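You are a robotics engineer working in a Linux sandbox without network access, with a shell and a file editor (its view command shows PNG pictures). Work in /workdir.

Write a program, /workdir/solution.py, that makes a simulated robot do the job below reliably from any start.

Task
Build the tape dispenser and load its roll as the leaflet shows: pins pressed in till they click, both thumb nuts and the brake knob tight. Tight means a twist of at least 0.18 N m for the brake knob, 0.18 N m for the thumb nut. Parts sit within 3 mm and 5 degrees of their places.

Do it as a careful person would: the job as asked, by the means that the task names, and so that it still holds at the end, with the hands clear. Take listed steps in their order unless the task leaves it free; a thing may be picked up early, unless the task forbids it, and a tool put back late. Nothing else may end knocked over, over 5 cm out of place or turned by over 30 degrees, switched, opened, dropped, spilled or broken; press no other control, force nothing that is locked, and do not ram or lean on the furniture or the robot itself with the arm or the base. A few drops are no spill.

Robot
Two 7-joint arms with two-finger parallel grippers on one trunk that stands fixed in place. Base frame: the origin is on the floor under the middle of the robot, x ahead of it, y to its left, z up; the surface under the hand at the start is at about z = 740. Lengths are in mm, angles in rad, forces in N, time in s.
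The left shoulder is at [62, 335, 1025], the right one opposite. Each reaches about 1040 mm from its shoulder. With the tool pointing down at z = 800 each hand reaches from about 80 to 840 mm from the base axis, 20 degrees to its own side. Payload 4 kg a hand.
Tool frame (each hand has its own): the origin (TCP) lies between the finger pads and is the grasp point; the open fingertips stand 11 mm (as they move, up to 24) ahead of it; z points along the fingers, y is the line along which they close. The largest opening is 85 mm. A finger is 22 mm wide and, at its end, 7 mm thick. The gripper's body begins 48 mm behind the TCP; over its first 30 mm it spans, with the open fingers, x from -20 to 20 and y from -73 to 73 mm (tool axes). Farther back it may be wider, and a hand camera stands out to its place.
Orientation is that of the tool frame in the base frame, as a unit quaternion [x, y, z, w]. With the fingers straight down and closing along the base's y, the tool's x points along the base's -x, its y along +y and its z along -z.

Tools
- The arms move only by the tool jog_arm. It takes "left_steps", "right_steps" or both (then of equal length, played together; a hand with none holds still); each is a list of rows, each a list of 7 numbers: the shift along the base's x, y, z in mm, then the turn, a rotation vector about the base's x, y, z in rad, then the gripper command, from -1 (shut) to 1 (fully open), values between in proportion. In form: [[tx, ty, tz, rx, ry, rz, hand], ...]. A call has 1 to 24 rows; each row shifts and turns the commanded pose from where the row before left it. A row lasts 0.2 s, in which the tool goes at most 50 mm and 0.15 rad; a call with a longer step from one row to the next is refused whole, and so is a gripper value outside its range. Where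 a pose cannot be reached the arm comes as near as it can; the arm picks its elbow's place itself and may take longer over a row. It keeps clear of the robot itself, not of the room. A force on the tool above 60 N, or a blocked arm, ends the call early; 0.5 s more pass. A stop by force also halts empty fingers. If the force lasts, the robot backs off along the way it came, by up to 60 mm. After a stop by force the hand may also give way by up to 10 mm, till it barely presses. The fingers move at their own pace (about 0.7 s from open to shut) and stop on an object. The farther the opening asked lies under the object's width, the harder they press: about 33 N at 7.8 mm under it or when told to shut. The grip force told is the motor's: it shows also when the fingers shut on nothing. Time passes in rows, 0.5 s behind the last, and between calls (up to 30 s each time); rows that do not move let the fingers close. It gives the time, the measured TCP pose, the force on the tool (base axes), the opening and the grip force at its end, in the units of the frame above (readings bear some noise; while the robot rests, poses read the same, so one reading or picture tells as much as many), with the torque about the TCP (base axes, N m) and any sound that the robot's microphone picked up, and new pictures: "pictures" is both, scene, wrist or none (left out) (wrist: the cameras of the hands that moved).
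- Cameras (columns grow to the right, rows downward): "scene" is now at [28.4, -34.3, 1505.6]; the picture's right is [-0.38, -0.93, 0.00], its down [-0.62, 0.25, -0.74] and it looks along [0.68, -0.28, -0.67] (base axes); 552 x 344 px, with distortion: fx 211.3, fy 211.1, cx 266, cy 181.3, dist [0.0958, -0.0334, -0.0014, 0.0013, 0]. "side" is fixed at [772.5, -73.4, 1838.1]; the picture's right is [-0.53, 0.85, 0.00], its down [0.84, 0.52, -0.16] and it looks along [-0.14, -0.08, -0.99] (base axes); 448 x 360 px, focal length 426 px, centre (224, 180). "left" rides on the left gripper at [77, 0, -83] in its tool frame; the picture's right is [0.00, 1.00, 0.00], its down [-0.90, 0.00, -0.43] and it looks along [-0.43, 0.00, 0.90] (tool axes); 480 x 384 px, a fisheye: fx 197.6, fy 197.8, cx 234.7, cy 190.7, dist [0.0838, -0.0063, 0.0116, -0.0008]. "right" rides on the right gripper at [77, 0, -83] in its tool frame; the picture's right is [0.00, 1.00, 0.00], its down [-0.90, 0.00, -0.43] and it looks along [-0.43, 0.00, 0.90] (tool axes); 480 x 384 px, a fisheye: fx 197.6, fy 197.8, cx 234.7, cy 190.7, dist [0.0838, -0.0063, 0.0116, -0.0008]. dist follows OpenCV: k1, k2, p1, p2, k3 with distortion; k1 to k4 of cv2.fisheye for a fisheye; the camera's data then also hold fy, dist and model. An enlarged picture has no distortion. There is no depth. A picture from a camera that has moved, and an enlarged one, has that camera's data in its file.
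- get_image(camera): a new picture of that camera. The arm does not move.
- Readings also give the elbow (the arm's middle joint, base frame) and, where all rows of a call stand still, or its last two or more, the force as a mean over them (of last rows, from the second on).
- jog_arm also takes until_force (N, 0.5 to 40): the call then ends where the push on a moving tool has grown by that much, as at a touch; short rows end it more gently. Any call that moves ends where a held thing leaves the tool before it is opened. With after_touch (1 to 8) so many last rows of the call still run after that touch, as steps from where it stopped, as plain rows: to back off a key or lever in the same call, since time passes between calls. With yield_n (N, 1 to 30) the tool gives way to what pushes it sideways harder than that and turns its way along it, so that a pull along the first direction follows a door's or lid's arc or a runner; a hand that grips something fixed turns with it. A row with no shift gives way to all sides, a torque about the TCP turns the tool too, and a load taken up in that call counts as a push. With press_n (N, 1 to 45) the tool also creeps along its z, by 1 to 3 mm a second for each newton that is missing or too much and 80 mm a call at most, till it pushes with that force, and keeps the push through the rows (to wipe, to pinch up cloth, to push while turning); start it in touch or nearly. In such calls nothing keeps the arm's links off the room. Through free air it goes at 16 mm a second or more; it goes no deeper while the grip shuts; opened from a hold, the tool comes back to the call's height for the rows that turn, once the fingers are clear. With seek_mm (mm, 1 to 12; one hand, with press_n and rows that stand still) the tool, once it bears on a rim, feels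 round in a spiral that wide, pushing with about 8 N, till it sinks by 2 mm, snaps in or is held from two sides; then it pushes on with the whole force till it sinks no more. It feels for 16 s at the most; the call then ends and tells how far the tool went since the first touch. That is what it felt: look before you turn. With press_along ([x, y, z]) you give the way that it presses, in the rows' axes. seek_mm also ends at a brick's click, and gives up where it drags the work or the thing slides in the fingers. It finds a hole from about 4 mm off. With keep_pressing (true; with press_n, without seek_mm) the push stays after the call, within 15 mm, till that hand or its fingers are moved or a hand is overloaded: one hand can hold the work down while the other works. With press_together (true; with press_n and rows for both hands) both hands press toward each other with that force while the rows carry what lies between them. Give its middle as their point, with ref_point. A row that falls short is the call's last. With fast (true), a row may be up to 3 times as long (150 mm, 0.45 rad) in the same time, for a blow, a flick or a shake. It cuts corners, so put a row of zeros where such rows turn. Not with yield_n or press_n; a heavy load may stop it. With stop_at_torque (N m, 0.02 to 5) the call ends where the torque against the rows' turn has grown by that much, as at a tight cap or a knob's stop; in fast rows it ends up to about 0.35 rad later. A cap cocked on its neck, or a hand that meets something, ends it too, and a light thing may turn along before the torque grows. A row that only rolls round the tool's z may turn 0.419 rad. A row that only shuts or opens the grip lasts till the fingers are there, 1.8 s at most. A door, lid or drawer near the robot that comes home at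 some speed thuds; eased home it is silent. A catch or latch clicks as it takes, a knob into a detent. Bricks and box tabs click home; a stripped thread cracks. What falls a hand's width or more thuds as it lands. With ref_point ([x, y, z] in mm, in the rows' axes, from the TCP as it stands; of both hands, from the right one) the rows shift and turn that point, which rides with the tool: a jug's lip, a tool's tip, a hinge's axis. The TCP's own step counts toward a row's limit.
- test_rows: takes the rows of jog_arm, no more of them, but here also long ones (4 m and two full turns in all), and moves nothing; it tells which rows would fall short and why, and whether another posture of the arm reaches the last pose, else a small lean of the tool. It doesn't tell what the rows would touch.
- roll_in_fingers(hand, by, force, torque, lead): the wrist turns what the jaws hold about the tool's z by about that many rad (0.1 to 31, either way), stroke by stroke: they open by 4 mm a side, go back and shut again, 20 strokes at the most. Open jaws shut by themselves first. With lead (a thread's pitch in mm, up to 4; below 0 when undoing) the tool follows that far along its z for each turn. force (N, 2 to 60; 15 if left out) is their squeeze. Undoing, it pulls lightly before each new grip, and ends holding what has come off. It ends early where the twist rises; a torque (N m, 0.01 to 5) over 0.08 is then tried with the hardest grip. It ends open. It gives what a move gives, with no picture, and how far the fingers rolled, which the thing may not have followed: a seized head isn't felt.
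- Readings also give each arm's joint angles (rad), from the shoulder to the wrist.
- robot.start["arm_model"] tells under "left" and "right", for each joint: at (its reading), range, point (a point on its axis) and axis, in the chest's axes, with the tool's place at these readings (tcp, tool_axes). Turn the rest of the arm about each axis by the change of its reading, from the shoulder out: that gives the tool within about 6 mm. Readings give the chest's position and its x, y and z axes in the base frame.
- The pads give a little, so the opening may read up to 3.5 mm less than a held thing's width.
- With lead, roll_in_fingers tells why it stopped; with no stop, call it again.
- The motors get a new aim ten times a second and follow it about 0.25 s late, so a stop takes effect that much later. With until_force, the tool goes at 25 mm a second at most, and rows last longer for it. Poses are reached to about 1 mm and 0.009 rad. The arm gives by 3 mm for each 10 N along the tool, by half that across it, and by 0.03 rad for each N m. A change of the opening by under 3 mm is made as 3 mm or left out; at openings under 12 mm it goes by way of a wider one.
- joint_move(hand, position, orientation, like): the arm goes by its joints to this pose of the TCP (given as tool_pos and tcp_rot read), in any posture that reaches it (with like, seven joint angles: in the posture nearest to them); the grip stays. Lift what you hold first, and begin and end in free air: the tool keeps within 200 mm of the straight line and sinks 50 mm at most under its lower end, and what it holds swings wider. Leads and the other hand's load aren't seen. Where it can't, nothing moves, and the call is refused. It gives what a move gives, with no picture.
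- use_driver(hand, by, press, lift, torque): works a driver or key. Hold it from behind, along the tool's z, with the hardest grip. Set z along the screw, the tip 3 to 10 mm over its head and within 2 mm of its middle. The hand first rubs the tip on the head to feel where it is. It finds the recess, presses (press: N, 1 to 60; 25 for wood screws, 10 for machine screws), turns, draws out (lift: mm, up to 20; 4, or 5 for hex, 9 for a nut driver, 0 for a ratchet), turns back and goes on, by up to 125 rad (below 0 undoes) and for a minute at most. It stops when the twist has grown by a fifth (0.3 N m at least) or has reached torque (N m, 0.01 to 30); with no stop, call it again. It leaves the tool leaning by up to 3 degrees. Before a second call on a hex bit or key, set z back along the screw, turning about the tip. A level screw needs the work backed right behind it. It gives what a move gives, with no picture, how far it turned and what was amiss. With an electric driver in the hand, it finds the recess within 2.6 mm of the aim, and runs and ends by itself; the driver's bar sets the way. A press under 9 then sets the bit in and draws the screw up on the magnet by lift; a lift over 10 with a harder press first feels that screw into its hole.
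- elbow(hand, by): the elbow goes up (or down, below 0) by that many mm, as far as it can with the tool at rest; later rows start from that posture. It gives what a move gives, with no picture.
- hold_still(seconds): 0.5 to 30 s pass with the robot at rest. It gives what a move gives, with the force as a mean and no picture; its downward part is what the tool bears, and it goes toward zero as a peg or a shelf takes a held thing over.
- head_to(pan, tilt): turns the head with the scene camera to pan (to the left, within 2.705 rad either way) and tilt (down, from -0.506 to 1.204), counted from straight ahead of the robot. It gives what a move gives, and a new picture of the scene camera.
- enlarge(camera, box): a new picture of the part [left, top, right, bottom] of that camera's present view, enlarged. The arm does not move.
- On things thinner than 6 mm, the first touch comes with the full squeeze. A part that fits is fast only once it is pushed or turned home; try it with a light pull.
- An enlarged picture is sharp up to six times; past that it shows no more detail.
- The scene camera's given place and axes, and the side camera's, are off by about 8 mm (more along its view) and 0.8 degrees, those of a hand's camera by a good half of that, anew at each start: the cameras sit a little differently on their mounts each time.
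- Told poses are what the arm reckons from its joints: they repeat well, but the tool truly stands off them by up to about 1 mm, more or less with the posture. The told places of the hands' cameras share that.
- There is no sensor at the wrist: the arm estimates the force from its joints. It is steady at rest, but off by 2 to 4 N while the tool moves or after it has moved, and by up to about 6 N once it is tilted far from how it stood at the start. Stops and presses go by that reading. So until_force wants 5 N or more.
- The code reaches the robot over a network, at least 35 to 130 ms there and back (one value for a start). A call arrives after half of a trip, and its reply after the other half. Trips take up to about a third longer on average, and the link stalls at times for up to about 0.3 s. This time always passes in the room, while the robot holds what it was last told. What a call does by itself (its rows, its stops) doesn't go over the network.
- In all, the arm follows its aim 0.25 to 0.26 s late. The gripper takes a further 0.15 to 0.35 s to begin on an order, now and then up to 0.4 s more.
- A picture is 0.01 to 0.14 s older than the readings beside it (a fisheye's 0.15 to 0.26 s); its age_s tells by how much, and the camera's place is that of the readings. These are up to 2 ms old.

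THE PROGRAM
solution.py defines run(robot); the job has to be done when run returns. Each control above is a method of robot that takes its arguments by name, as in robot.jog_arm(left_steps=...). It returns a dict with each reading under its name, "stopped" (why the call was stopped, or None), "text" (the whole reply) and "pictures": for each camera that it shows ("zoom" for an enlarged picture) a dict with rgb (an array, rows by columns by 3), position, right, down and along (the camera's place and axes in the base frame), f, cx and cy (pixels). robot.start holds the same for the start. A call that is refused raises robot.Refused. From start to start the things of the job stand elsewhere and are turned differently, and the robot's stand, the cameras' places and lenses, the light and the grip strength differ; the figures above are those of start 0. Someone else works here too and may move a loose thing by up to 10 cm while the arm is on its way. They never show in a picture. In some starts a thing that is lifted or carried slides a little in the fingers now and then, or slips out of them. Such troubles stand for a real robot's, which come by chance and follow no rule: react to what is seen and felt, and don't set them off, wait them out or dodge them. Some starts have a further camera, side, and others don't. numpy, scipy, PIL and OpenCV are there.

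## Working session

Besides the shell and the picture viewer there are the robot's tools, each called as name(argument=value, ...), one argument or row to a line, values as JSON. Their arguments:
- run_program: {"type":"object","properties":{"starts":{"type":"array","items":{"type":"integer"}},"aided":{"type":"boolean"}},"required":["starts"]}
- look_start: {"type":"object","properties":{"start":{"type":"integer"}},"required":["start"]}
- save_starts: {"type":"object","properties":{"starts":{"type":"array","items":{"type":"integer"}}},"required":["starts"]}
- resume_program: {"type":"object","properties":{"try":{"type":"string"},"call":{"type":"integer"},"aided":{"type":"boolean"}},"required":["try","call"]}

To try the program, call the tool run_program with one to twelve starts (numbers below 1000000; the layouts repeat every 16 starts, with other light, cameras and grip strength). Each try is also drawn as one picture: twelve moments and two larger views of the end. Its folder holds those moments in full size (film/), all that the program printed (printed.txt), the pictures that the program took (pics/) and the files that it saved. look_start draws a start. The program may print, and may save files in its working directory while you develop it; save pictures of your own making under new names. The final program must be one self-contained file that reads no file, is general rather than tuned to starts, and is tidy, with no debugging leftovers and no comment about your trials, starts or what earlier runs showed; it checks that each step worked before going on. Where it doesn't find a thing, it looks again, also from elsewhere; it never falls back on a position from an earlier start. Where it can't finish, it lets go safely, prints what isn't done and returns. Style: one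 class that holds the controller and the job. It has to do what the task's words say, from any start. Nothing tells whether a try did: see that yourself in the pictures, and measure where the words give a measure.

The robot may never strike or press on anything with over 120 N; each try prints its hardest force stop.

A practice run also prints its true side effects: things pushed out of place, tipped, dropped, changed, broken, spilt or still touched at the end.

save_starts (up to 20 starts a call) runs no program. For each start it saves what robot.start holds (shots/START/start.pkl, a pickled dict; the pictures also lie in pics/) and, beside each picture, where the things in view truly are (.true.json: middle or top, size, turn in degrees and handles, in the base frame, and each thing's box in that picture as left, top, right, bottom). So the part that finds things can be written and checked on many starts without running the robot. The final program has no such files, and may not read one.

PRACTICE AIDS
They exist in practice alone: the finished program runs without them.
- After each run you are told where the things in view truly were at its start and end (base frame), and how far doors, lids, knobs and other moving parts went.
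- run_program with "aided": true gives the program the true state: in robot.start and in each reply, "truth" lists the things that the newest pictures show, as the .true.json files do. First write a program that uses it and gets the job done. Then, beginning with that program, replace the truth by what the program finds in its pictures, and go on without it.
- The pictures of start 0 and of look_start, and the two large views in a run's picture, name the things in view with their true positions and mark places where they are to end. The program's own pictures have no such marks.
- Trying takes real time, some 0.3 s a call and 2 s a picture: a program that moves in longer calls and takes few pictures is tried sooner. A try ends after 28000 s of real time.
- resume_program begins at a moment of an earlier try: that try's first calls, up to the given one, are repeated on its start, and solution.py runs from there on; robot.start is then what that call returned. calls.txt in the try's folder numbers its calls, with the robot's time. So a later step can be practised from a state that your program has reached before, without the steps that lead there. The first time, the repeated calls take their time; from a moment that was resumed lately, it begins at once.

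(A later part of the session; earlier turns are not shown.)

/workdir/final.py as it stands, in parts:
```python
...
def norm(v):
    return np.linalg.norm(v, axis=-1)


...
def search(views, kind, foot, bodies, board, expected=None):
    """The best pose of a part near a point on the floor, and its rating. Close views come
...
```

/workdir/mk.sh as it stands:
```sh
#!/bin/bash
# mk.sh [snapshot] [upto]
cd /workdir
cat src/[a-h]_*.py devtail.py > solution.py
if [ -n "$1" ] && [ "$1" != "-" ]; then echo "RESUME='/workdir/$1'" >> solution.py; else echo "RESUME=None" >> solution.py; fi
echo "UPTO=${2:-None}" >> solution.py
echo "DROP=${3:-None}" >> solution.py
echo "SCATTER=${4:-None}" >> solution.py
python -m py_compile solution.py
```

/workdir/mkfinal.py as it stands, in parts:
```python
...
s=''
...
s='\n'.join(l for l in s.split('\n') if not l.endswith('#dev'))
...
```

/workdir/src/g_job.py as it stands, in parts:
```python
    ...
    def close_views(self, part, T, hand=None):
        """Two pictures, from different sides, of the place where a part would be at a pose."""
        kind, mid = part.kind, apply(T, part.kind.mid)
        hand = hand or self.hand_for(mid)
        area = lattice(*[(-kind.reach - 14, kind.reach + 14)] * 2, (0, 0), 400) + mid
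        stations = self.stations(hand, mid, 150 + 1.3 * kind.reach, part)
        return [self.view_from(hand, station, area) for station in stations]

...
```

resume_program(
  try="027_start35",
  call=275,
  aided=true,
)

```text
start 35: the program ran to its end; ended at 601 s after 58 calls; force stops 0; side effects: none; picture: runs/029_start35/film.png
truly, at the start (base frame, mm): brake washer middle [730.0, -295.0, 762.0], turned -90.0 degrees; roll hub middle [762.0, -522.0, 774.0], turned -93.0 degrees; new tape roll middle [481.0, -472.0, 776.0], turned -45.0 degrees; brake collar middle [506.0, -370.0, 758.0], turned 153.0 degrees; pressure roller middle [625.0, 90.0, 774.0], turned -105.0 degrees; guide roller middle [663.0, 133.0, 774.0], turned 61.0 degrees; tape wiper middle [510.0, 235.0, 777.0], turned -90.0 degrees; hand grip middle [732.0, 255.0, 778.0], turned -134.0 degrees; cheek plate middle [459.0, -47.0, 762.0], turned 55.0 degrees; brake knob middle [670.0, -264.0, 761.0], turned -112.0 degrees; axle pin middle [510.0, 105.0, 785.0], turned -90.0 degrees; thumb nut middle [687.0, -425.0, 759.0], turned 83.0 degrees; axle pin middle [510.0, 165.0, 785.0], turned -90.0 degrees; thumb nut middle [666.0, -477.0, 759.0], turned 156.0 degrees; side plate middle [600.0, -95.0, 790.0], turned -90.0 degrees; tape dispenser kit board middle [620.0, -95.0, 756.0], turned -90.0 degrees
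truly, at the end (base frame, mm): brake washer middle [730.0, -295.0, 762.0], turned -90.0 degrees; roll hub middle [762.0, -522.0, 774.0], turned -93.0 degrees; new tape roll middle [481.0, -472.0, 776.0], turned -45.0 degrees; brake collar middle [506.0, -370.0, 758.0], turned 153.0 degrees; pressure roller middle [563.0, -17.0, 786.0], turned -144.0 degrees; guide roller middle [563.0, -65.0, 786.0], turned 26.0 degrees; tape wiper middle [510.0, 235.0, 777.0], turned -90.0 degrees; hand grip middle [732.0, 255.0, 778.0], turned -134.0 degrees; cheek plate middle [459.0, -47.0, 762.0], turned 55.0 degrees; brake knob middle [670.0, -264.0, 761.0], turned -112.0 degrees; axle pin middle [563.0, -65.0, 787.0], turned -120.0 degrees; thumb nut middle [687.0, -425.0, 759.0], turned 83.0 degrees; axle pin middle [563.0, -17.0, 787.0], turned -100.0 degrees; thumb nut middle [666.0, -477.0, 759.0], turned 156.0 degrees
Not done: hand grip, tape wiper, cheek plate, thumb nut, thumb nut, brake washer, roll hub, tape roll, brake collar, brake knob.
```

```bash
cd /workdir; cut -c1-200 runs/029_start35/notes.txt | grep -v glide; cat sur.txt
```

```text
== step 3 pressure roller call 246 t=502.1 cpu=1 mem=95
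  sits [ 0.05 -0.09  0.97 -0.05 -0.01 -0.  ] 0.04
perched pressure roller [ -2.64   5.04   0.61 -52.03  25.85 114.82] 0.76
inspected pressure roller [0.17 0.15 0.17] 0.8 48.05
  move left True 0.56 7.5 [ 2.34  0.   47.24] 40.55
  hover [ 0.38 -0.03 -0.39  0.   -0.    0.  ] 0.95
  shut 27.5 28 [-0.1 -0.  -1.  -0.  -0.   0. ]
  in hand [-1.08 -0.    0.06  0.03 -0.23 -0.  ] 0.96
  plate [-0.66 -0.05  0.16 -0.01  0.01  0.  ] 0.83
  pin tip [-0.57  1.66 -0.02]
  lowered [ 0.52 -0.5  -0.2   0.39 -0.08  0.08] [-0.5, 2.9, 7.5]
  in hand [-0.05  0.02  0.05 -0.03  0.05  0.  ] 0.95
  [284] jog_arm t=572.2 the left tool went since the first touch: [0.3, -1.9, -0.1]
  in hand [-0.09 -0.    0.07  0.02 -0.07 -0.  ] 0.96
  plate [ 0.52 -0.1   0.25 -0.01 -0.    0.04] 0.83
  pin tip [-1.42 -0.15 -0.02]
  lowered [-0.17  0.12 -4.36 -0.09  0.24 -0.19] [0.6, 0.8, 0.3]
  lowered [-0.16  0.36 -0.56  0.15 -0.05  0.1 ] [-0.3, 2.5, 5.4]
  in hand [ 0.1  -0.01 -0.09  0.02  0.03 -0.  ] 0.94
  sits [ 0.03  0.23 -0.58  0.02  0.01  0.  ] 0.95
== step 4 hand grip call 302 t=596.5 cpu=19 mem=129
27_start35 54  roll:0 roll:1 grip:1 plat:1 nut:1 nut:55 hub:1 roll:1 coll:1 knob:1 
      platc0.89 rollt0.76 hubr0.75 griph0.81 rollp0.88 knobb0.9 rollg0.71 nutt0.74 nutt0.76 collb0.79
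27_start36 58  roll:1 roll:1 grip:2 plat:2 nut:1 nut:170 hub:1 roll:1(13/13) coll:1 knob:1 
      platc0.82 rollt0.76 hubr0.84 griph0.82 rollp0.81 knobb0.82 rollg0.66 nutt0.8 nutt0.67 collb0.87
27_start38 49  roll:1(90/90) roll:1 grip:1(14/14) plat:1 nut:3(12/0) nut:69 hub:1(15/14) roll:1(13/13) coll:1 knob:1 
      platc0.95 rollt0.79 hubr0.76 griph0.82 rollp0.79 knobb0.87 rollg0.6 nutt0.72 nutt0.69 collb0.92
27_start41 56  roll:2 roll:1 grip:2(13/13) plat:1 nut:1 nut:92(32/0) hub:1 roll:0 coll:0 knob:1 
      platc0.93 rollt0.73 hubr0.84 griph0.84 rollp0.8 knobb0.92 rollg0.68 nutt0.71 nutt0.64 collb0.88
27_start44 59  roll:1 roll:1 grip:0(12/12) plat:1 nut:114(10/62) nut:1(83/62) hub:1 roll:1 coll:1(90/90) knob:1 
      platc0.97 rollt0.89 hubr0.83 griph0.84 rollp0.84 knobb0.88 rollg0.68 nutt0.7 nutt0.69 collb0.82
27_start47 55  roll:2 roll:2 grip:3 plat:2 nut:2 nut:173 hub:2 roll:1 coll:2 knob:1 
      platc0.92 rollt0.83 hubr0.81 griph0.86 rollp0.76 knobb0.89 rollg0.63 nutt0.76 nutt0.84 collb0.94
```

resume_program(
  try="027_start44",
  call=500,
  aided=true,
)

```text
start 44: the program ran to its end; ended at 1128 s after 51 calls; force stops 0; side effects: none; picture: runs/030_start44/film.png
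truly, at the start (base frame, mm): brake washer middle [730.0, -195.0, 762.0], turned -90.0 degrees; roll hub middle [484.0, -183.0, 774.0], turned -177.0 degrees; new tape roll middle [599.0, -333.0, 776.0], turned -53.0 degrees; brake collar middle [553.0, -438.0, 751.0], turned -2.0 degrees; pressure roller middle [722.0, 9.0, 774.0], turned -42.0 degrees; guide roller middle [485.0, 163.0, 774.0], turned 146.0 degrees; tape wiper middle [510.0, 335.0, 777.0], turned -90.0 degrees; hand grip middle [622.0, 460.0, 773.0], turned 129.0 degrees; cheek plate middle [664.0, 308.0, 762.0], turned 68.0 degrees; brake knob middle [708.0, -78.0, 761.0], turned 153.0 degrees; axle pin middle [510.0, 205.0, 785.0], turned -90.0 degrees; thumb nut middle [469.0, -376.0, 759.0], turned 174.0 degrees; axle pin middle [510.0, 265.0, 785.0], turned -90.0 degrees; thumb nut middle [447.0, -264.0, 752.0], turned -29.0 degrees; side plate middle [600.0, 5.0, 790.0], turned -90.0 degrees; tape dispenser kit board middle [620.0, 5.0, 756.0], turned -90.0 degrees
truly, at the end (base frame, mm): brake washer middle [730.0, -195.0, 762.0], turned -90.0 degrees; roll hub middle [484.0, -183.0, 774.0], turned -177.0 degrees; new tape roll middle [599.0, -333.0, 776.0], turned -53.0 degrees; brake collar middle [553.0, -438.0, 751.0], turned -2.0 degrees; pressure roller middle [563.0, 82.0, 786.0], turned -12.0 degrees; guide roller middle [563.0, 34.0, 786.0], turned 131.0 degrees; tape wiper middle [601.0, 108.0, 783.0], turned 90.0 degrees; hand grip middle [637.0, 58.0, 784.0], turned 91.0 degrees; cheek plate middle [600.0, 62.0, 820.0], turned -90.0 degrees; brake knob middle [708.0, -78.0, 761.0], turned 153.0 degrees; axle pin middle [563.0, 34.0, 787.0], turned 71.0 degrees; thumb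 nut middle [469.0, -376.0, 759.0], turned 174.0 degrees; axle pin middle [563.0, 82.0, 787.0], turned -91.0 degrees; thumb nut middle [447.0, -264.0, 752.0], turned -29.0 degrees
Not done: thumb nut, thumb nut, brake washer, roll hub, tape roll, brake collar, brake knob.
```

resume_program(
  try="027_start41",
  call=538,
  aided=true,
)

```text
start 41: the program ran to its end; ended at 1143 s after 45 calls; force stops 0; side effects: none; picture: runs/031_start41/film.png
truly, at the start (base frame, mm): brake washer middle [730.0, -245.0, 762.0], turned -90.0 degrees; roll hub middle [513.0, -236.0, 774.0], turned 10.0 degrees; new tape roll middle [477.0, -398.0, 776.0], turned -7.0 degrees; brake collar middle [569.0, -328.0, 758.0], turned -164.0 degrees; pressure roller middle [748.0, -47.0, 774.0], turned 4.0 degrees; guide roller middle [766.0, 225.0, 774.0], turned -159.0 degrees; tape wiper middle [510.0, 285.0, 777.0], turned -90.0 degrees; hand grip middle [593.0, 409.0, 773.0], turned 142.0 degrees; cheek plate middle [675.0, 211.0, 762.0], turned 89.0 degrees; brake knob middle [605.0, -196.0, 761.0], turned 28.0 degrees; axle pin middle [510.0, 155.0, 785.0], turned -90.0 degrees; thumb nut middle [769.0, -487.0, 751.0], turned -155.0 degrees; axle pin middle [510.0, 215.0, 785.0], turned -90.0 degrees; thumb nut middle [683.0, -459.0, 759.0], turned -134.0 degrees; side plate middle [600.0, -45.0, 790.0], turned -90.0 degrees; tape dispenser kit board middle [620.0, -45.0, 756.0], turned -90.0 degrees
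truly, at the end (base frame, mm): brake washer middle [730.0, -245.0, 762.0], turned -90.0 degrees; roll hub middle [513.0, -236.0, 774.0], turned 10.0 degrees; new tape roll middle [477.0, -398.0, 776.0], turned -7.0 degrees; brake collar middle [569.0, -328.0, 758.0], turned -164.0 degrees; pressure roller middle [561.0, 34.0, 786.0], turned -68.0 degrees; guide roller middle [561.0, -14.0, 786.0], turned 171.0 degrees; tape wiper middle [599.0, 55.0, 783.0], turned 90.0 degrees; hand grip middle [636.0, 8.0, 784.0], turned 90.0 degrees; cheek plate middle [598.0, 14.0, 820.0], turned -90.0 degrees; brake knob middle [605.0, -196.0, 761.0], turned 28.0 degrees; axle pin middle [561.0, -14.0, 787.0], turned -105.0 degrees; thumb nut middle [769.0, -486.0, 751.0], turned -155.0 degrees; axle pin middle [561.0, 34.0, 787.0], turned 17.0 degrees; thumb nut middle [683.0, -459.0, 759.0], turned -134.0 degrees
Not done: thumb nut, thumb nut, brake washer, roll hub, tape roll, brake collar, brake knob.
```

```bash
cd /workdir; for r in 030_start44 031_start41; do cut -c1-200 runs/$r/notes.txt | grep -v glide; done; tail -4 solution.py
```

```text
== step 6 cheek plate call 460 t=998.4 cpu=2 mem=95
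  sits [-0.31 -1.6   9.86 -0.05 -0.76  1.61] 0.38
perched cheek plate [-0.14 -2.39 -1.26  0.33 -6.32  0.12] 0.64
  sits [-0.32 -1.39  9.87  0.12 -0.71  1.8 ] 0.37
inspected cheek plate [ 0.42 -0.16  0.91] 0.62 5.51
  move left True 0.43 0.0 [-2.   0.  29.5] 5.51
  hover [-0.22  0.   -0.49 -0.01 -0.01 -0.  ] 0.92
  shut 12.0 12 [ 0.67  0.   -0.57 -0.   -0.   -0.  ]
  in hand [ 0.06 -0.15  0.3   0.23 -0.03  0.28] 0.9
  plate [ 0.24  0.3  -0.27  0.01  0.   -0.09] 0.92
  lowered [-0.41  0.23 -4.95 -0.05 -0.16  0.1 ] [0.1, -0.2, 1.1]
  lowered [ 0.87 -0.46 -0.74 -0.21 -0.49 -0.07] [-1.8, 0.7, 3.7]
  in hand [ 0.02  0.03 -0.   -0.02 -0.06 -0.08] 0.91
  sits [ 0.92 -0.13 -1.27 -0.25 -1.05  0.23] 0.91
== step 7 thumb nut call 509 t=1123.0 cpu=92 mem=202
== step 6 cheek plate call 521 t=1019.5 cpu=1 mem=95
  sits [ 0.12  0.   -0.83 -0.09 -0.08 -0.6 ] 0.08
perched cheek plate [ 8.28 19.11 -0.02 10.42 -7.1  14.86] 0.66
inspected cheek plate [-0.05 -0.25  0.39] 0.65 12.73
  move left True 0.49 0.0 [-2.   0.  29.5] 12.73
  hover [-0.22  0.27  0.19 -0.    0.   -0.  ] 0.89
  shut 11.8 12 [ 0.21 -0.   -0.74 -0.    0.   -0.  ]
  in hand [ 0.09  0.05  0.19 -0.22  0.06  0.14] 0.88
  plate [-1.25  0.91 -0.09  0.01 -0.01 -0.06] 0.92
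  lowered [-0.08  0.14 -5.17 -0.2   0.18  0.16] [-0.6, 1.0, 1.6]
  lowered [ 0.15  0.09 -0.57 -0.28 -0.06  0.16] [0.1, 0.8, 3.2]
  in hand [ 0.   -0.05  0.02  0.06 -0.04 -0.03] 0.9
  sits [ 0.68 -0.1  -1.03 -0.36 -1.18  0.37] 0.91
== step 7 thumb nut call 564 t=1138.3 cpu=89 mem=199
RESUME='/workdir/auto'
UPTO=None
DROP=None
SCATTER=None
```

resume_program(
  try="027_start38",
  call=218,
  aided=true,
)

```text
start 38: the program ran to its end; ended at 572 s after 107 calls; force stops 0; side effects: none; picture: runs/032_start38/film.png
truly, at the start (base frame, mm): brake washer middle [730.0, -145.0, 762.0], turned -90.0 degrees; roll hub middle [444.0, -58.0, 772.0], turned -153.0 degrees; new tape roll middle [653.0, -383.0, 775.0], turned -85.0 degrees; brake collar middle [725.0, -232.0, 758.0], turned 77.0 degrees; pressure roller middle [667.0, 221.0, 774.0], turned 149.0 degrees; guide roller middle [432.0, 444.0, 750.0], turned 93.0 degrees; tape wiper middle [510.0, 385.0, 777.0], turned -90.0 degrees; hand grip middle [439.0, 155.0, 775.0], turned -35.0 degrees; cheek plate middle [606.0, 426.0, 762.0], turned 66.0 degrees; brake knob middle [731.0, -51.0, 761.0], turned 134.0 degrees; axle pin middle [510.0, 255.0, 785.0], turned -90.0 degrees; thumb nut middle [556.0, -368.0, 759.0], turned -120.0 degrees; axle pin middle [510.0, 315.0, 785.0], turned -90.0 degrees; thumb nut middle [550.0, -300.0, 759.0], turned 98.0 degrees; side plate middle [600.0, 55.0, 790.0], turned -90.0 degrees; tape dispenser kit board middle [620.0, 55.0, 756.0], turned -90.0 degrees
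truly, at the end (base frame, mm): brake washer middle [730.0, -145.0, 762.0], turned -90.0 degrees; roll hub middle [439.0, -56.0, 771.0], turned -154.0 degrees; new tape roll middle [653.0, -383.0, 775.0], turned -85.0 degrees; brake collar middle [725.0, -232.0, 758.0], turned 77.0 degrees; pressure roller middle [564.0, 134.0, 786.0], turned -46.0 degrees; guide roller middle [564.0, 87.0, 786.0], turned -7.0 degrees; tape wiper middle [510.0, 385.0, 777.0], turned -90.0 degrees; hand grip middle [439.0, 155.0, 775.0], turned -35.0 degrees; cheek plate middle [606.0, 426.0, 762.0], turned 66.0 degrees; brake knob middle [731.0, -51.0, 761.0], turned 134.0 degrees; axle pin middle [564.0, 87.0, 787.0], turned -105.0 degrees; thumb nut middle [556.0, -368.0, 759.0], turned -120.0 degrees; axle pin middle [563.0, 134.0, 787.0], turned -106.0 degrees; thumb nut middle [550.0, -300.0, 759.0], turned 98.0 degrees
The pressure roller: the fingers met something.
The pressure roller: the fingers met something.
Not done: hand grip, tape wiper, cheek plate, thumb nut, thumb nut, brake washer, roll hub, tape roll, brake collar, brake knob.
```

resume_program(
  try="027_start44",
  call=393,
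  aided=true,
)

```text
start 44: the program ran to its end; ended at 937 s after 78 calls; force stops 0; side effects: none; picture: runs/033_start44/film.png
truly, at the start (base frame, mm): brake washer middle [730.0, -195.0, 762.0], turned -90.0 degrees; roll hub middle [484.0, -183.0, 774.0], turned -177.0 degrees; new tape roll middle [599.0, -333.0, 776.0], turned -53.0 degrees; brake collar middle [553.0, -438.0, 751.0], turned -2.0 degrees; pressure roller middle [722.0, 9.0, 774.0], turned -42.0 degrees; guide roller middle [485.0, 163.0, 774.0], turned 146.0 degrees; tape wiper middle [510.0, 335.0, 777.0], turned -90.0 degrees; hand grip middle [622.0, 460.0, 773.0], turned 129.0 degrees; cheek plate middle [664.0, 308.0, 762.0], turned 68.0 degrees; brake knob middle [708.0, -78.0, 761.0], turned 153.0 degrees; axle pin middle [510.0, 205.0, 785.0], turned -90.0 degrees; thumb nut middle [469.0, -376.0, 759.0], turned 174.0 degrees; axle pin middle [510.0, 265.0, 785.0], turned -90.0 degrees; thumb nut middle [447.0, -264.0, 752.0], turned -29.0 degrees; side plate middle [600.0, 5.0, 790.0], turned -90.0 degrees; tape dispenser kit board middle [620.0, 5.0, 756.0], turned -90.0 degrees
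truly, at the end (base frame, mm): brake washer middle [730.0, -195.0, 762.0], turned -90.0 degrees; roll hub middle [484.0, -183.0, 774.0], turned -177.0 degrees; new tape roll middle [599.0, -333.0, 776.0], turned -53.0 degrees; brake collar middle [553.0, -438.0, 751.0], turned -2.0 degrees; pressure roller middle [562.0, 84.0, 786.0], turned -12.0 degrees; guide roller middle [561.0, 35.0, 786.0], turned 132.0 degrees; tape wiper middle [598.0, 105.0, 783.0], turned 90.0 degrees; hand grip middle [637.0, 58.0, 784.0], turned 90.0 degrees; cheek plate middle [664.0, 308.0, 762.0], turned 68.0 degrees; brake knob middle [708.0, -78.0, 761.0], turned 153.0 degrees; axle pin middle [562.0, 35.0, 787.0], turned 71.0 degrees; thumb nut middle [469.0, -376.0, 759.0], turned 174.0 degrees; axle pin middle [562.0, 83.0, 787.0], turned -91.0 degrees; thumb nut middle [447.0, -264.0, 752.0], turned -29.0 degrees
The tape wiper: it is not where it was seen.
Not done: cheek plate, thumb nut, thumb nut, brake washer, roll hub, tape roll, brake collar, brake knob.
```

```bash
cd /workdir && cp final_A.py solution.py; for r in runs/032_* runs/033_*; do echo "## $r"; cut -c1-200 $r/notes.txt | grep -v glide; done
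```

```text
## runs/032_start38
== step 3 pressure roller call 202 t=368.2 cpu=1 mem=94
  sits [-0.29  0.18  0.12 -0.08 -0.07  0.  ] 0.05
perched pressure roller [-12.35 -14.89 -57.75   0.02   0.02   0.1 ] 0.1
inspected pressure roller [-2.14 -6.72  0.37] 0.82 90.0
inspected pressure roller [0.94 0.02 1.14] 0.8 90.02
  move right True 3.51 30.0 [ 7.91  0.   35.21] 59.98
  hover [ 0.24 -0.34 -0.06  0.    0.    0.  ] 0.94
  [237] jog_arm t=445.8 stopped in row 4 (right hand): the force on the tool changed by as much as was asked; the commanded pose now lies on the row's line, as far along as the tool got
  !! the fingers met something 237
inspected pressure roller [ 0.15 -0.33 -0.  ] 0.8 90.02
  move right True 4.52 30.0 [ 7.91  0.   35.21] 59.98
  hover [-0.2  -0.18 -0.08  0.    0.    0.  ] 0.94
  [249] jog_arm t=472.8 stopped in row 4 (right hand): the force on the tool changed by as much as was asked; the commanded pose now lies on the row's line, as far along as the tool got
  !! the fingers met something 249
inspected pressure roller [-0.03  0.37  0.3 ] 0.81 90.02
  move right False 1.7 52.5 [-11.82   0.    38.57] 37.52
  hover [-0.74 -0.09 -0.45 -0.   -0.   -0.  ] 0.87
  shut 27.7 28 [-0.68  0.    0.15 -0.   -0.   -0.  ]
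  in hand [ 0.22  0.07  0.55 -0.06  0.79 -0.08] 0.92
  lowered [-0.35  0.1  -0.27 -0.09 -0.09  0.13] [0.3, -0.6, 4.5]
inspected pressure roller [ 0.42  0.54 -0.8 ] 0.85 0.01
  move right True 0.02 0.0 [ 0.   0.  47.4] 0.01
  hover [ 0.08  0.68  0.73  0.   -0.   -0.  ] 0.89
  shut 28.1 28 [ 0.14 -0.    0.16 -0.    0.   -0.  ]
  in hand [ 0.26  0.22 -0.66 -0.45 -0.15 -0.  ] 0.95
  plate [ 1.44  1.44  0.05 -0.   -0.   -0.12] 0.77
  pin tip [ 2.27 -1.89 -0.07]
  lowered [ 0.22  0.07 -5.29 -0.24 -0.16  0.01] [-0.7, -0.8, 0.2]
  lowered [ 0.46 -0.53 -0.49 -0.13 -0.11  0.01] [-0.4, -0.4, 4.8]
  in hand [ 0.2   0.01 -0.17 -0.02  0.14 -0.  ] 0.91
  sits [ 0.42 -0.34 -0.28  0.07 -0.02 -0.  ] 0.92
== step 4 hand grip call 307 t=567.2 cpu=43 mem=180
## runs/033_start44
== step 5 tape wiper call 377 t=776.7 cpu=1 mem=95
  sits [ 0.08  0.26 -0.38  0.01 -0.   -0.01] 0.3
perched tape wiper [ -4.67  46.52 -14.72  74.24   0.01   2.17] 0.29
stored tape wiper [ 0.55 -0.16 -0.01 -0.    0.    0.  ] 0.24
inspected tape wiper [ 0.35  0.67 -0.47] 0.93 90.0
  move left True 6.28 37.5 [ 0.   21.53 59.49] 52.5
  hover [ 0.05 -0.64  0.22  0.    0.   -0.01] 0.93
  shut 24.0 24 [-1.05 -0.   -0.54  0.   -0.   -0.  ]
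  in hand [-1.58 -0.61  1.65  0.33 -1.55 -0.24] 0.99
  plate [-0.48  0.78  0.28 -0.01 -0.    0.23] 0.51
  lowered [ 1.2  -0.64 -0.13 -0.52 -0.37 -0.08] [-1.2, 0.9, 8.5]
  in hand [ 0.15 -0.07  0.    0.09  0.31 -0.09] 0.99
  [429] jog_arm t=883.6 the left tool went since the first touch: [-3.4, -1.5, -11.6] | stopped in row 2 (left hand): it sank and bears again, or is held from two sides; the commanded pose is now the 
  lowered [-2.52 -1.41 -0.08  0.45  0.26 -0.04] [-3.5, 0.2, 3.8]
  in hand [-0.44  0.21  0.26 -0.11 -0.38  0.04] 0.99
inspected tape wiper [-0.29  2.79 -0.65] 0.45 0.01
  !! it is not where it was seen 440
  sits [-0.65  0.05 -0.5  -0.32 -0.14 -0.46] 0.71
  sits [-0.43  0.26 -1.56 -0.29 -0.13 -0.53] 0.61
== step 6 cheek plate call 453 t=933.1 cpu=61 mem=138
```

```bash
cd /workdir && cat mkfinal.py && python mkfinal.py && wc -l final.py && head -30 final.py && tail -22 final.py && grep -n -i -E "#dev|note\(|keep\(|snapshot|pickle|open\(|truth|start [0-9]|trial|debug" final.py; diff final_A.py final.py
```

```text
import glob,re,ast
HEAD='''"""Builds the tape dispenser and loads its roll, in the order of the leaflet.

Every part is modelled by simple solids, which are fitted to the edges in enlarged pictures of
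the hand cameras. The side plate is found first and serves to calibrate both cameras. Each part
is then measured from close by, taken with a grasp that also serves for fitting it (or stood up
on the board first), measured again in the fingers, and lowered onto its post by sight and feel.
Pins are pushed till they click, nuts and knob turned till the twist rises. A part that has been
moved, or has left the fingers, is looked for and taken anew.

Lengths are in mm, angles in rad, forces in N.
"""
'''
TAIL='''

def run(robot):
    DispenserBuilder(robot).build()
'''
parts=[open(f).read() for f in sorted(glob.glob('src/[a-h]_*.py'))]
s=''
for p in parts:
    p=p.strip('\n')
    s+=('' if not s else '\n' if p.startswith('    ') else '\n\n')+p+'\n'
s='\n'.join(l for l in s.split('\n') if not l.endswith('#dev'))
s=HEAD+s+TAIL
open('final.py','w').write(s); t=ast.parse(s)
for i,l in enumerate(s.split('\n'),1):
    if len(l)>120 or l!=l.rstrip(): print('LONG',i,len(l),l.strip()[:70])
names=[n.name for n in ast.walk(t) if isinstance(n,(ast.FunctionDef,ast.ClassDef))]+[x.id for n in t.body if isinstance(n,ast.Assign) for g in n.targets for x in ast.walk(g) if isinstance(x,ast.Name)]
for n in set(names):
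    if len(re.findall(r'\b'+n+r'\b',s))<2: print('UNUSED',n)
for f in ast.walk(t):
    if isinstance(f,ast.FunctionDef):
        st={x.id for x in ast.walk(f) if isinstance(x,ast.Name) and isinstance(x.ctx,ast.Store)}|{a.arg for a in f.args.args}
        ld={x.id for x in ast.walk(f) if isinstance(x,ast.Name) and isinstance(x.ctx,ast.Load)}
        if st-ld-{'_','self'}: print('unused local',f.name,st-ld-{'_','self'})
print(len(s.split('\n')),'lines', 'note' in s and re.findall(r'self\.(?:note|keep|snapshot)\(',s))
UNUSED __init__
1917 lines []
1916 final.py
"""Builds the tape dispenser and loads its roll, in the order of the leaflet.

Every part is modelled by simple solids, which are fitted to the edges in enlarged pictures of
the hand cameras. The side plate is found first and serves to calibrate both cameras. Each part
is then measured from close by, taken with a grasp that also serves for fitting it (or stood up
on the board first), measured again in the fingers, and lowered onto its post by sight and feel.
Pins are pushed till they click, nuts and knob turned till the twist rises. A part that has been
moved, or has left the fingers, is looked for and taken anew.

Lengths are in mm, angles in rad, forces in N.
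"""
import itertools
import re
from types import SimpleNamespace as Bag

import cv2
import numpy as np
from scipy import ndimage
from scipy.spatial.transform import Rotation

# ----------------------------------------------------------------------------
# Poses: 4 x 4 matrices, mm and rad
# ----------------------------------------------------------------------------

UP = np.array([0.0, 0.0, 1.0])
deg = np.radians


def pose(at=(0, 0, 0), turn=(0, 0, 0)):
    T = np.eye(4)
        views = sum((self.learn_hand(hand) for hand in HANDS), [])
        for part in self.parts:
            if part.store is not None:
                part.T = self.kit @ part.store
        self.survey(views, (BOARD_STRIP, TABLE_Y))

    def build(self):
        try:
            self.prepare()
            for part in [p for p in self.parts if not p.done]:
                part.done = self.install(part)
                if not part.done:
                    break
            self.travel(self.active, self.rest_pose(self.active))
        except Setback as why:
            print(f"Stopped: {why}.")
        missing = [p.kind.name for p in self.parts if not p.done]
        print("Not done: " + ", ".join(missing) + "." if missing else "The dispenser is built and loaded.")


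def run(robot):
    DispenserBuilder(robot).build()
390a391
> TABLE_X, TABLE_Y, TABLE_ROUNDING = (-400, 400), (-600, 600), 180
400c401
< FLOORS = (-BOARD_THICKNESS, 0, 6, 39, 61, 63)  # table, board, side plate; hub, roll and cheek plate once fitted
---
> FLOORS = (-BOARD_THICKNESS, 0, 6, 39, 58, 61, 63)  # table, board, side plate; fitted hub, grip, roll, cheek plate
577,578c578,580
<     room = np.minimum(room, arm.limits[6] - 0.4 - np.abs(wrap(swing + roll)))
<     return joints, np.minimum(room, (arm.upper + arm.fore - 9 - span) / 60)
---
>     stretch, before_trunk = arm.upper + arm.fore - 9 - span, wrist[..., 0] - 100
>     return joints, np.min([room, arm.limits[6] - 0.4 - np.abs(wrap(swing + roll)),
>                            stretch / 60, before_trunk / 150], axis=0)
735a738,745
> def beyond_table(view, kit):
>     """Pixels that show the edge of the table, whose near left corner is rounded, or what lies past it."""
>     pixels = np.stack(np.meshgrid(*(np.arange(0, n, 3) for n in view.size)), axis=-1).reshape(-1, 2)
>     x, y, _ = apply(inv(kit), on_level(view, pixels, kit[2, 3] - BOARD_THICKNESS)).T
>     corner = np.hypot(*np.maximum(np.array([TABLE_X[0] - x, y - TABLE_Y[1]]) + TABLE_ROUNDING, 0))
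>     return pixels[np.min([TABLE_ROUNDING - corner, y - TABLE_Y[0], TABLE_X[1] - x], axis=0) < 5]
> 
> 
737c747
<     """1 in a view, but 0 along the edges of known bodies."""
---
>     """1 in a view, but 0 along the edges of known bodies and beyond the table."""
739c749
<     for b in (view.fingers, *(b for b in bodies if b.solids is not TABLE)):
---
>     for b in (view.fingers, *bodies):
742c752,753
<             view.maps[key] = seen_edges(view, b.solids, b.T, [], 2.0).pixels
---
>             view.maps[key] = (beyond_table(view, b.T) if b.solids is TABLE else
>                               seen_edges(view, b.solids, b.T, [], 2.0).pixels)
786c797
<     (x0, x1), (y0, y1) = np.clip(area[0], -250, 230), np.clip(area[1], -540, 540)
---
>     (x0, x1), (y0, y1) = np.clip(area[0], *TABLE_X), np.clip(area[1], *TABLE_Y)
820c831
<     leans = [(0, 0, 0), (0.24, 0, 0), (-0.24, 0, 0), (0, 0.24, 0), (0, -0.24, 0)]
---
>     leans = [(0, 0, 0), *(by * axis for by in (0.24, -0.24, 0.6, -0.6) for axis in np.eye(3)[:2])]
952a964,970
> def extra_depth(kind, T, pads, world, tries):
>     """Fingertips that shut on a low part have to brush the floor beside it, harder with each try."""
>     low = np.ptp(apply(T, kind.skin)[:, 2]) < 9
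>     gap = clearance(world, pads - UP * 3).min() + 3
>     return gap + 0.5 * min(tries, 4) if low and gap < 2.6 else 0.0
> 
> 
1022c1040
<     if possible with the tool turned unlike in the `tried` poses."""
---
>     if possible with the tool turned unlike in the `tried` poses, and never so a third time."""
1027c1045,1046
<     pick_costs = strain(arm, picks, 60) + sum(np.abs(picks - old)[..., :3, :3].max(axis=(2, 3)) < 0.3 for old in tried)
---
>     repeats = sum(np.abs(picks - old)[..., :3, :3].max(axis=(2, 3)) < 0.3 for old in tried)
>     pick_costs = strain(arm, picks, 60) + np.where(repeats < 2, repeats, np.inf)
1053a1073
> BOARD_STRIP, STRIPS = (-230, 220), ((-260, 190), (-420, 30), (-150, 300))
1264,1265c1284,1285
<     def tile_views(self, hand, ahead=-90):
<         """Wide pictures of this hand's half of the board, each from two places."""
---
>     def tile_views(self, hand, depth):
>         """Wide pictures of this hand's half of a strip of the table, each from two places."""
1267c1287
<         stations = [self.kit @ pose((ahead, side * y, 300)) @ pointing_down(0, 0.12) for y in (120, 380)]
---
>         stations = [self.kit @ pose((depth[0] + 140, side * y, 300)) @ pointing_down(0, 0.12) for y in (120, 380)]
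1269c1289
<             inner, outer = (apply(self.kit, lattice((-230, 220), (side * y - 170, side * y + 170), (0, 0), 450))
---
>             inner, outer = (apply(self.kit, lattice(depth, (side * y - 170, side * y + 170), (0, 0), 450))
1303c1323
<                 tiles = self.tile_views(hand)
---
>                 tiles = self.tile_views(hand, BOARD_STRIP)
1309c1329
<     def survey(self, views, area=((-250, 230), (-540, 540))):
---
>     def survey(self, views, area):
1332,1333c1352,1353
<             if gap is not None:
<                 part.T = shifted(goal, UP * gap)
---
>             part.T = self.perch(part) if gap is None else shifted(goal, UP * gap)
>             if part.T is not None:
1345c1365
<         for ahead in (-150, -30):
---
>         for depth in STRIPS:
1348c1368
<                     self.survey(self.tile_views(hand, ahead))
---
>                     self.survey(self.tile_views(hand, depth), (depth, TABLE_Y))
1352a1373,1379
>     def perch(self, part):
>         """The pose of a part that has got caught on the tips of its posts, or None."""
>         mouth = shifted(self.plate @ part.goal, UP * (part.kind.entry - part.goal[2, 3] - 4))
>         views = self.close_views(part, mouth)
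>         T, score = search(views, part.kind, mouth[:3, 3], self.world(part), self.kit[2, 3], mouth)
>         return T if score > 0.56 else None
> 
1386a1414
>         foot[2] = max(foot[2], apply(part.T, part.kind.skin)[:, 2].min() - 8)
1524c1552,1553
<         if not self.glide(hand, tool, tool[:3, 2], (back - 10, back - 16, 3, 0)):
---
>         aim = shifted(tool, -UP * extra_depth(kind, T, apply(tool, pad_points(move.width)), world, len(part.tried)))
>         if not self.glide(hand, aim, tool[:3, 2], (back - 10, back - 16, 3, 0)):
1630c1659
<         fingers, the way in is chosen anew. Gives that seat and the pictures."""
---
>         fingers, but not into its place, the way in is chosen anew. Gives that seat and the pictures."""
1637c1666
<             slid = offset(planned, held.T)
---
>             slid, miss = offset(planned, held.T), offset(self.plate @ seat, self.held_pose())
1640c1669,1670
<             if kind.screws or (norm(slid[:3]) < 4 and norm(slid[3:]) < 0.07):
---
>             entered = miss[2] < lift and norm(miss[:2]) < 2 and norm(miss[3:5]) < 0.07
>             if kind.screws or entered or (norm(slid[:3]) < 4 and norm(slid[3:]) < 0.07):
1674c1704,1705
<         self.glide(self.held.hand, self.tool_for(mouth), -UP, (10, 6, 2))
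---
>         stops = [height for height in (10, 6, 2) if height < self.height_over(mouth)]
>         self.glide(self.held.hand, self.tool_for(mouth), -UP, stops)
1764a1796
>         may_swing = kind is WIPER and self.held.width > 10
1780a1813,1816
>         if may_swing:
>             self.inspect(part, hand)
>             if not self.is_on_post(part):
>                 raise Setback("it missed its slot")
1801a1838
>                 part.tried.clear()
1862c1899
<         self.survey(views)
---
>         self.survey(views, (BOARD_STRIP, TABLE_Y))
```

```bash
cd /workdir && python - <<'E'
f='src/g_job.py'; s=open(f).read()
a='''        views = self.close_views(part, mouth)
        T, score = search(views, part.kind, mouth[:3, 3]'''
b='''        if any(norm(mouth[:2, 3] - seen[:2]) < 40 for seen in part.mistaken):
            return None
        views = self.close_views(part, mouth)
        T, score = search(views, part.kind, mouth[:3, 3]'''
assert s.count(a)==1; open(f,'w').write(s.replace(a,b))
E
python mkfinal.py && cp final.py final_C.py && cp final.py solution.py && python -c "import solution" && sed -n '/def perch/,/def lose/p' solution.py
```

```text
UNUSED __init__
1919 lines []
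    def perch(self, part):
        """The pose of a part that has got caught on the tips of its posts, or None."""
        mouth = shifted(self.plate @ part.goal, UP * (part.kind.entry - part.goal[2, 3] - 4))
        if any(norm(mouth[:2, 3] - seen[:2]) < 40 for seen in part.mistaken):
            return None
        views = self.close_views(part, mouth)
        T, score = search(views, part.kind, mouth[:3, 3], self.world(part), self.kit[2, 3], mouth)
        return T if score > 0.56 else None

    def lose(self, part, first, last):
```

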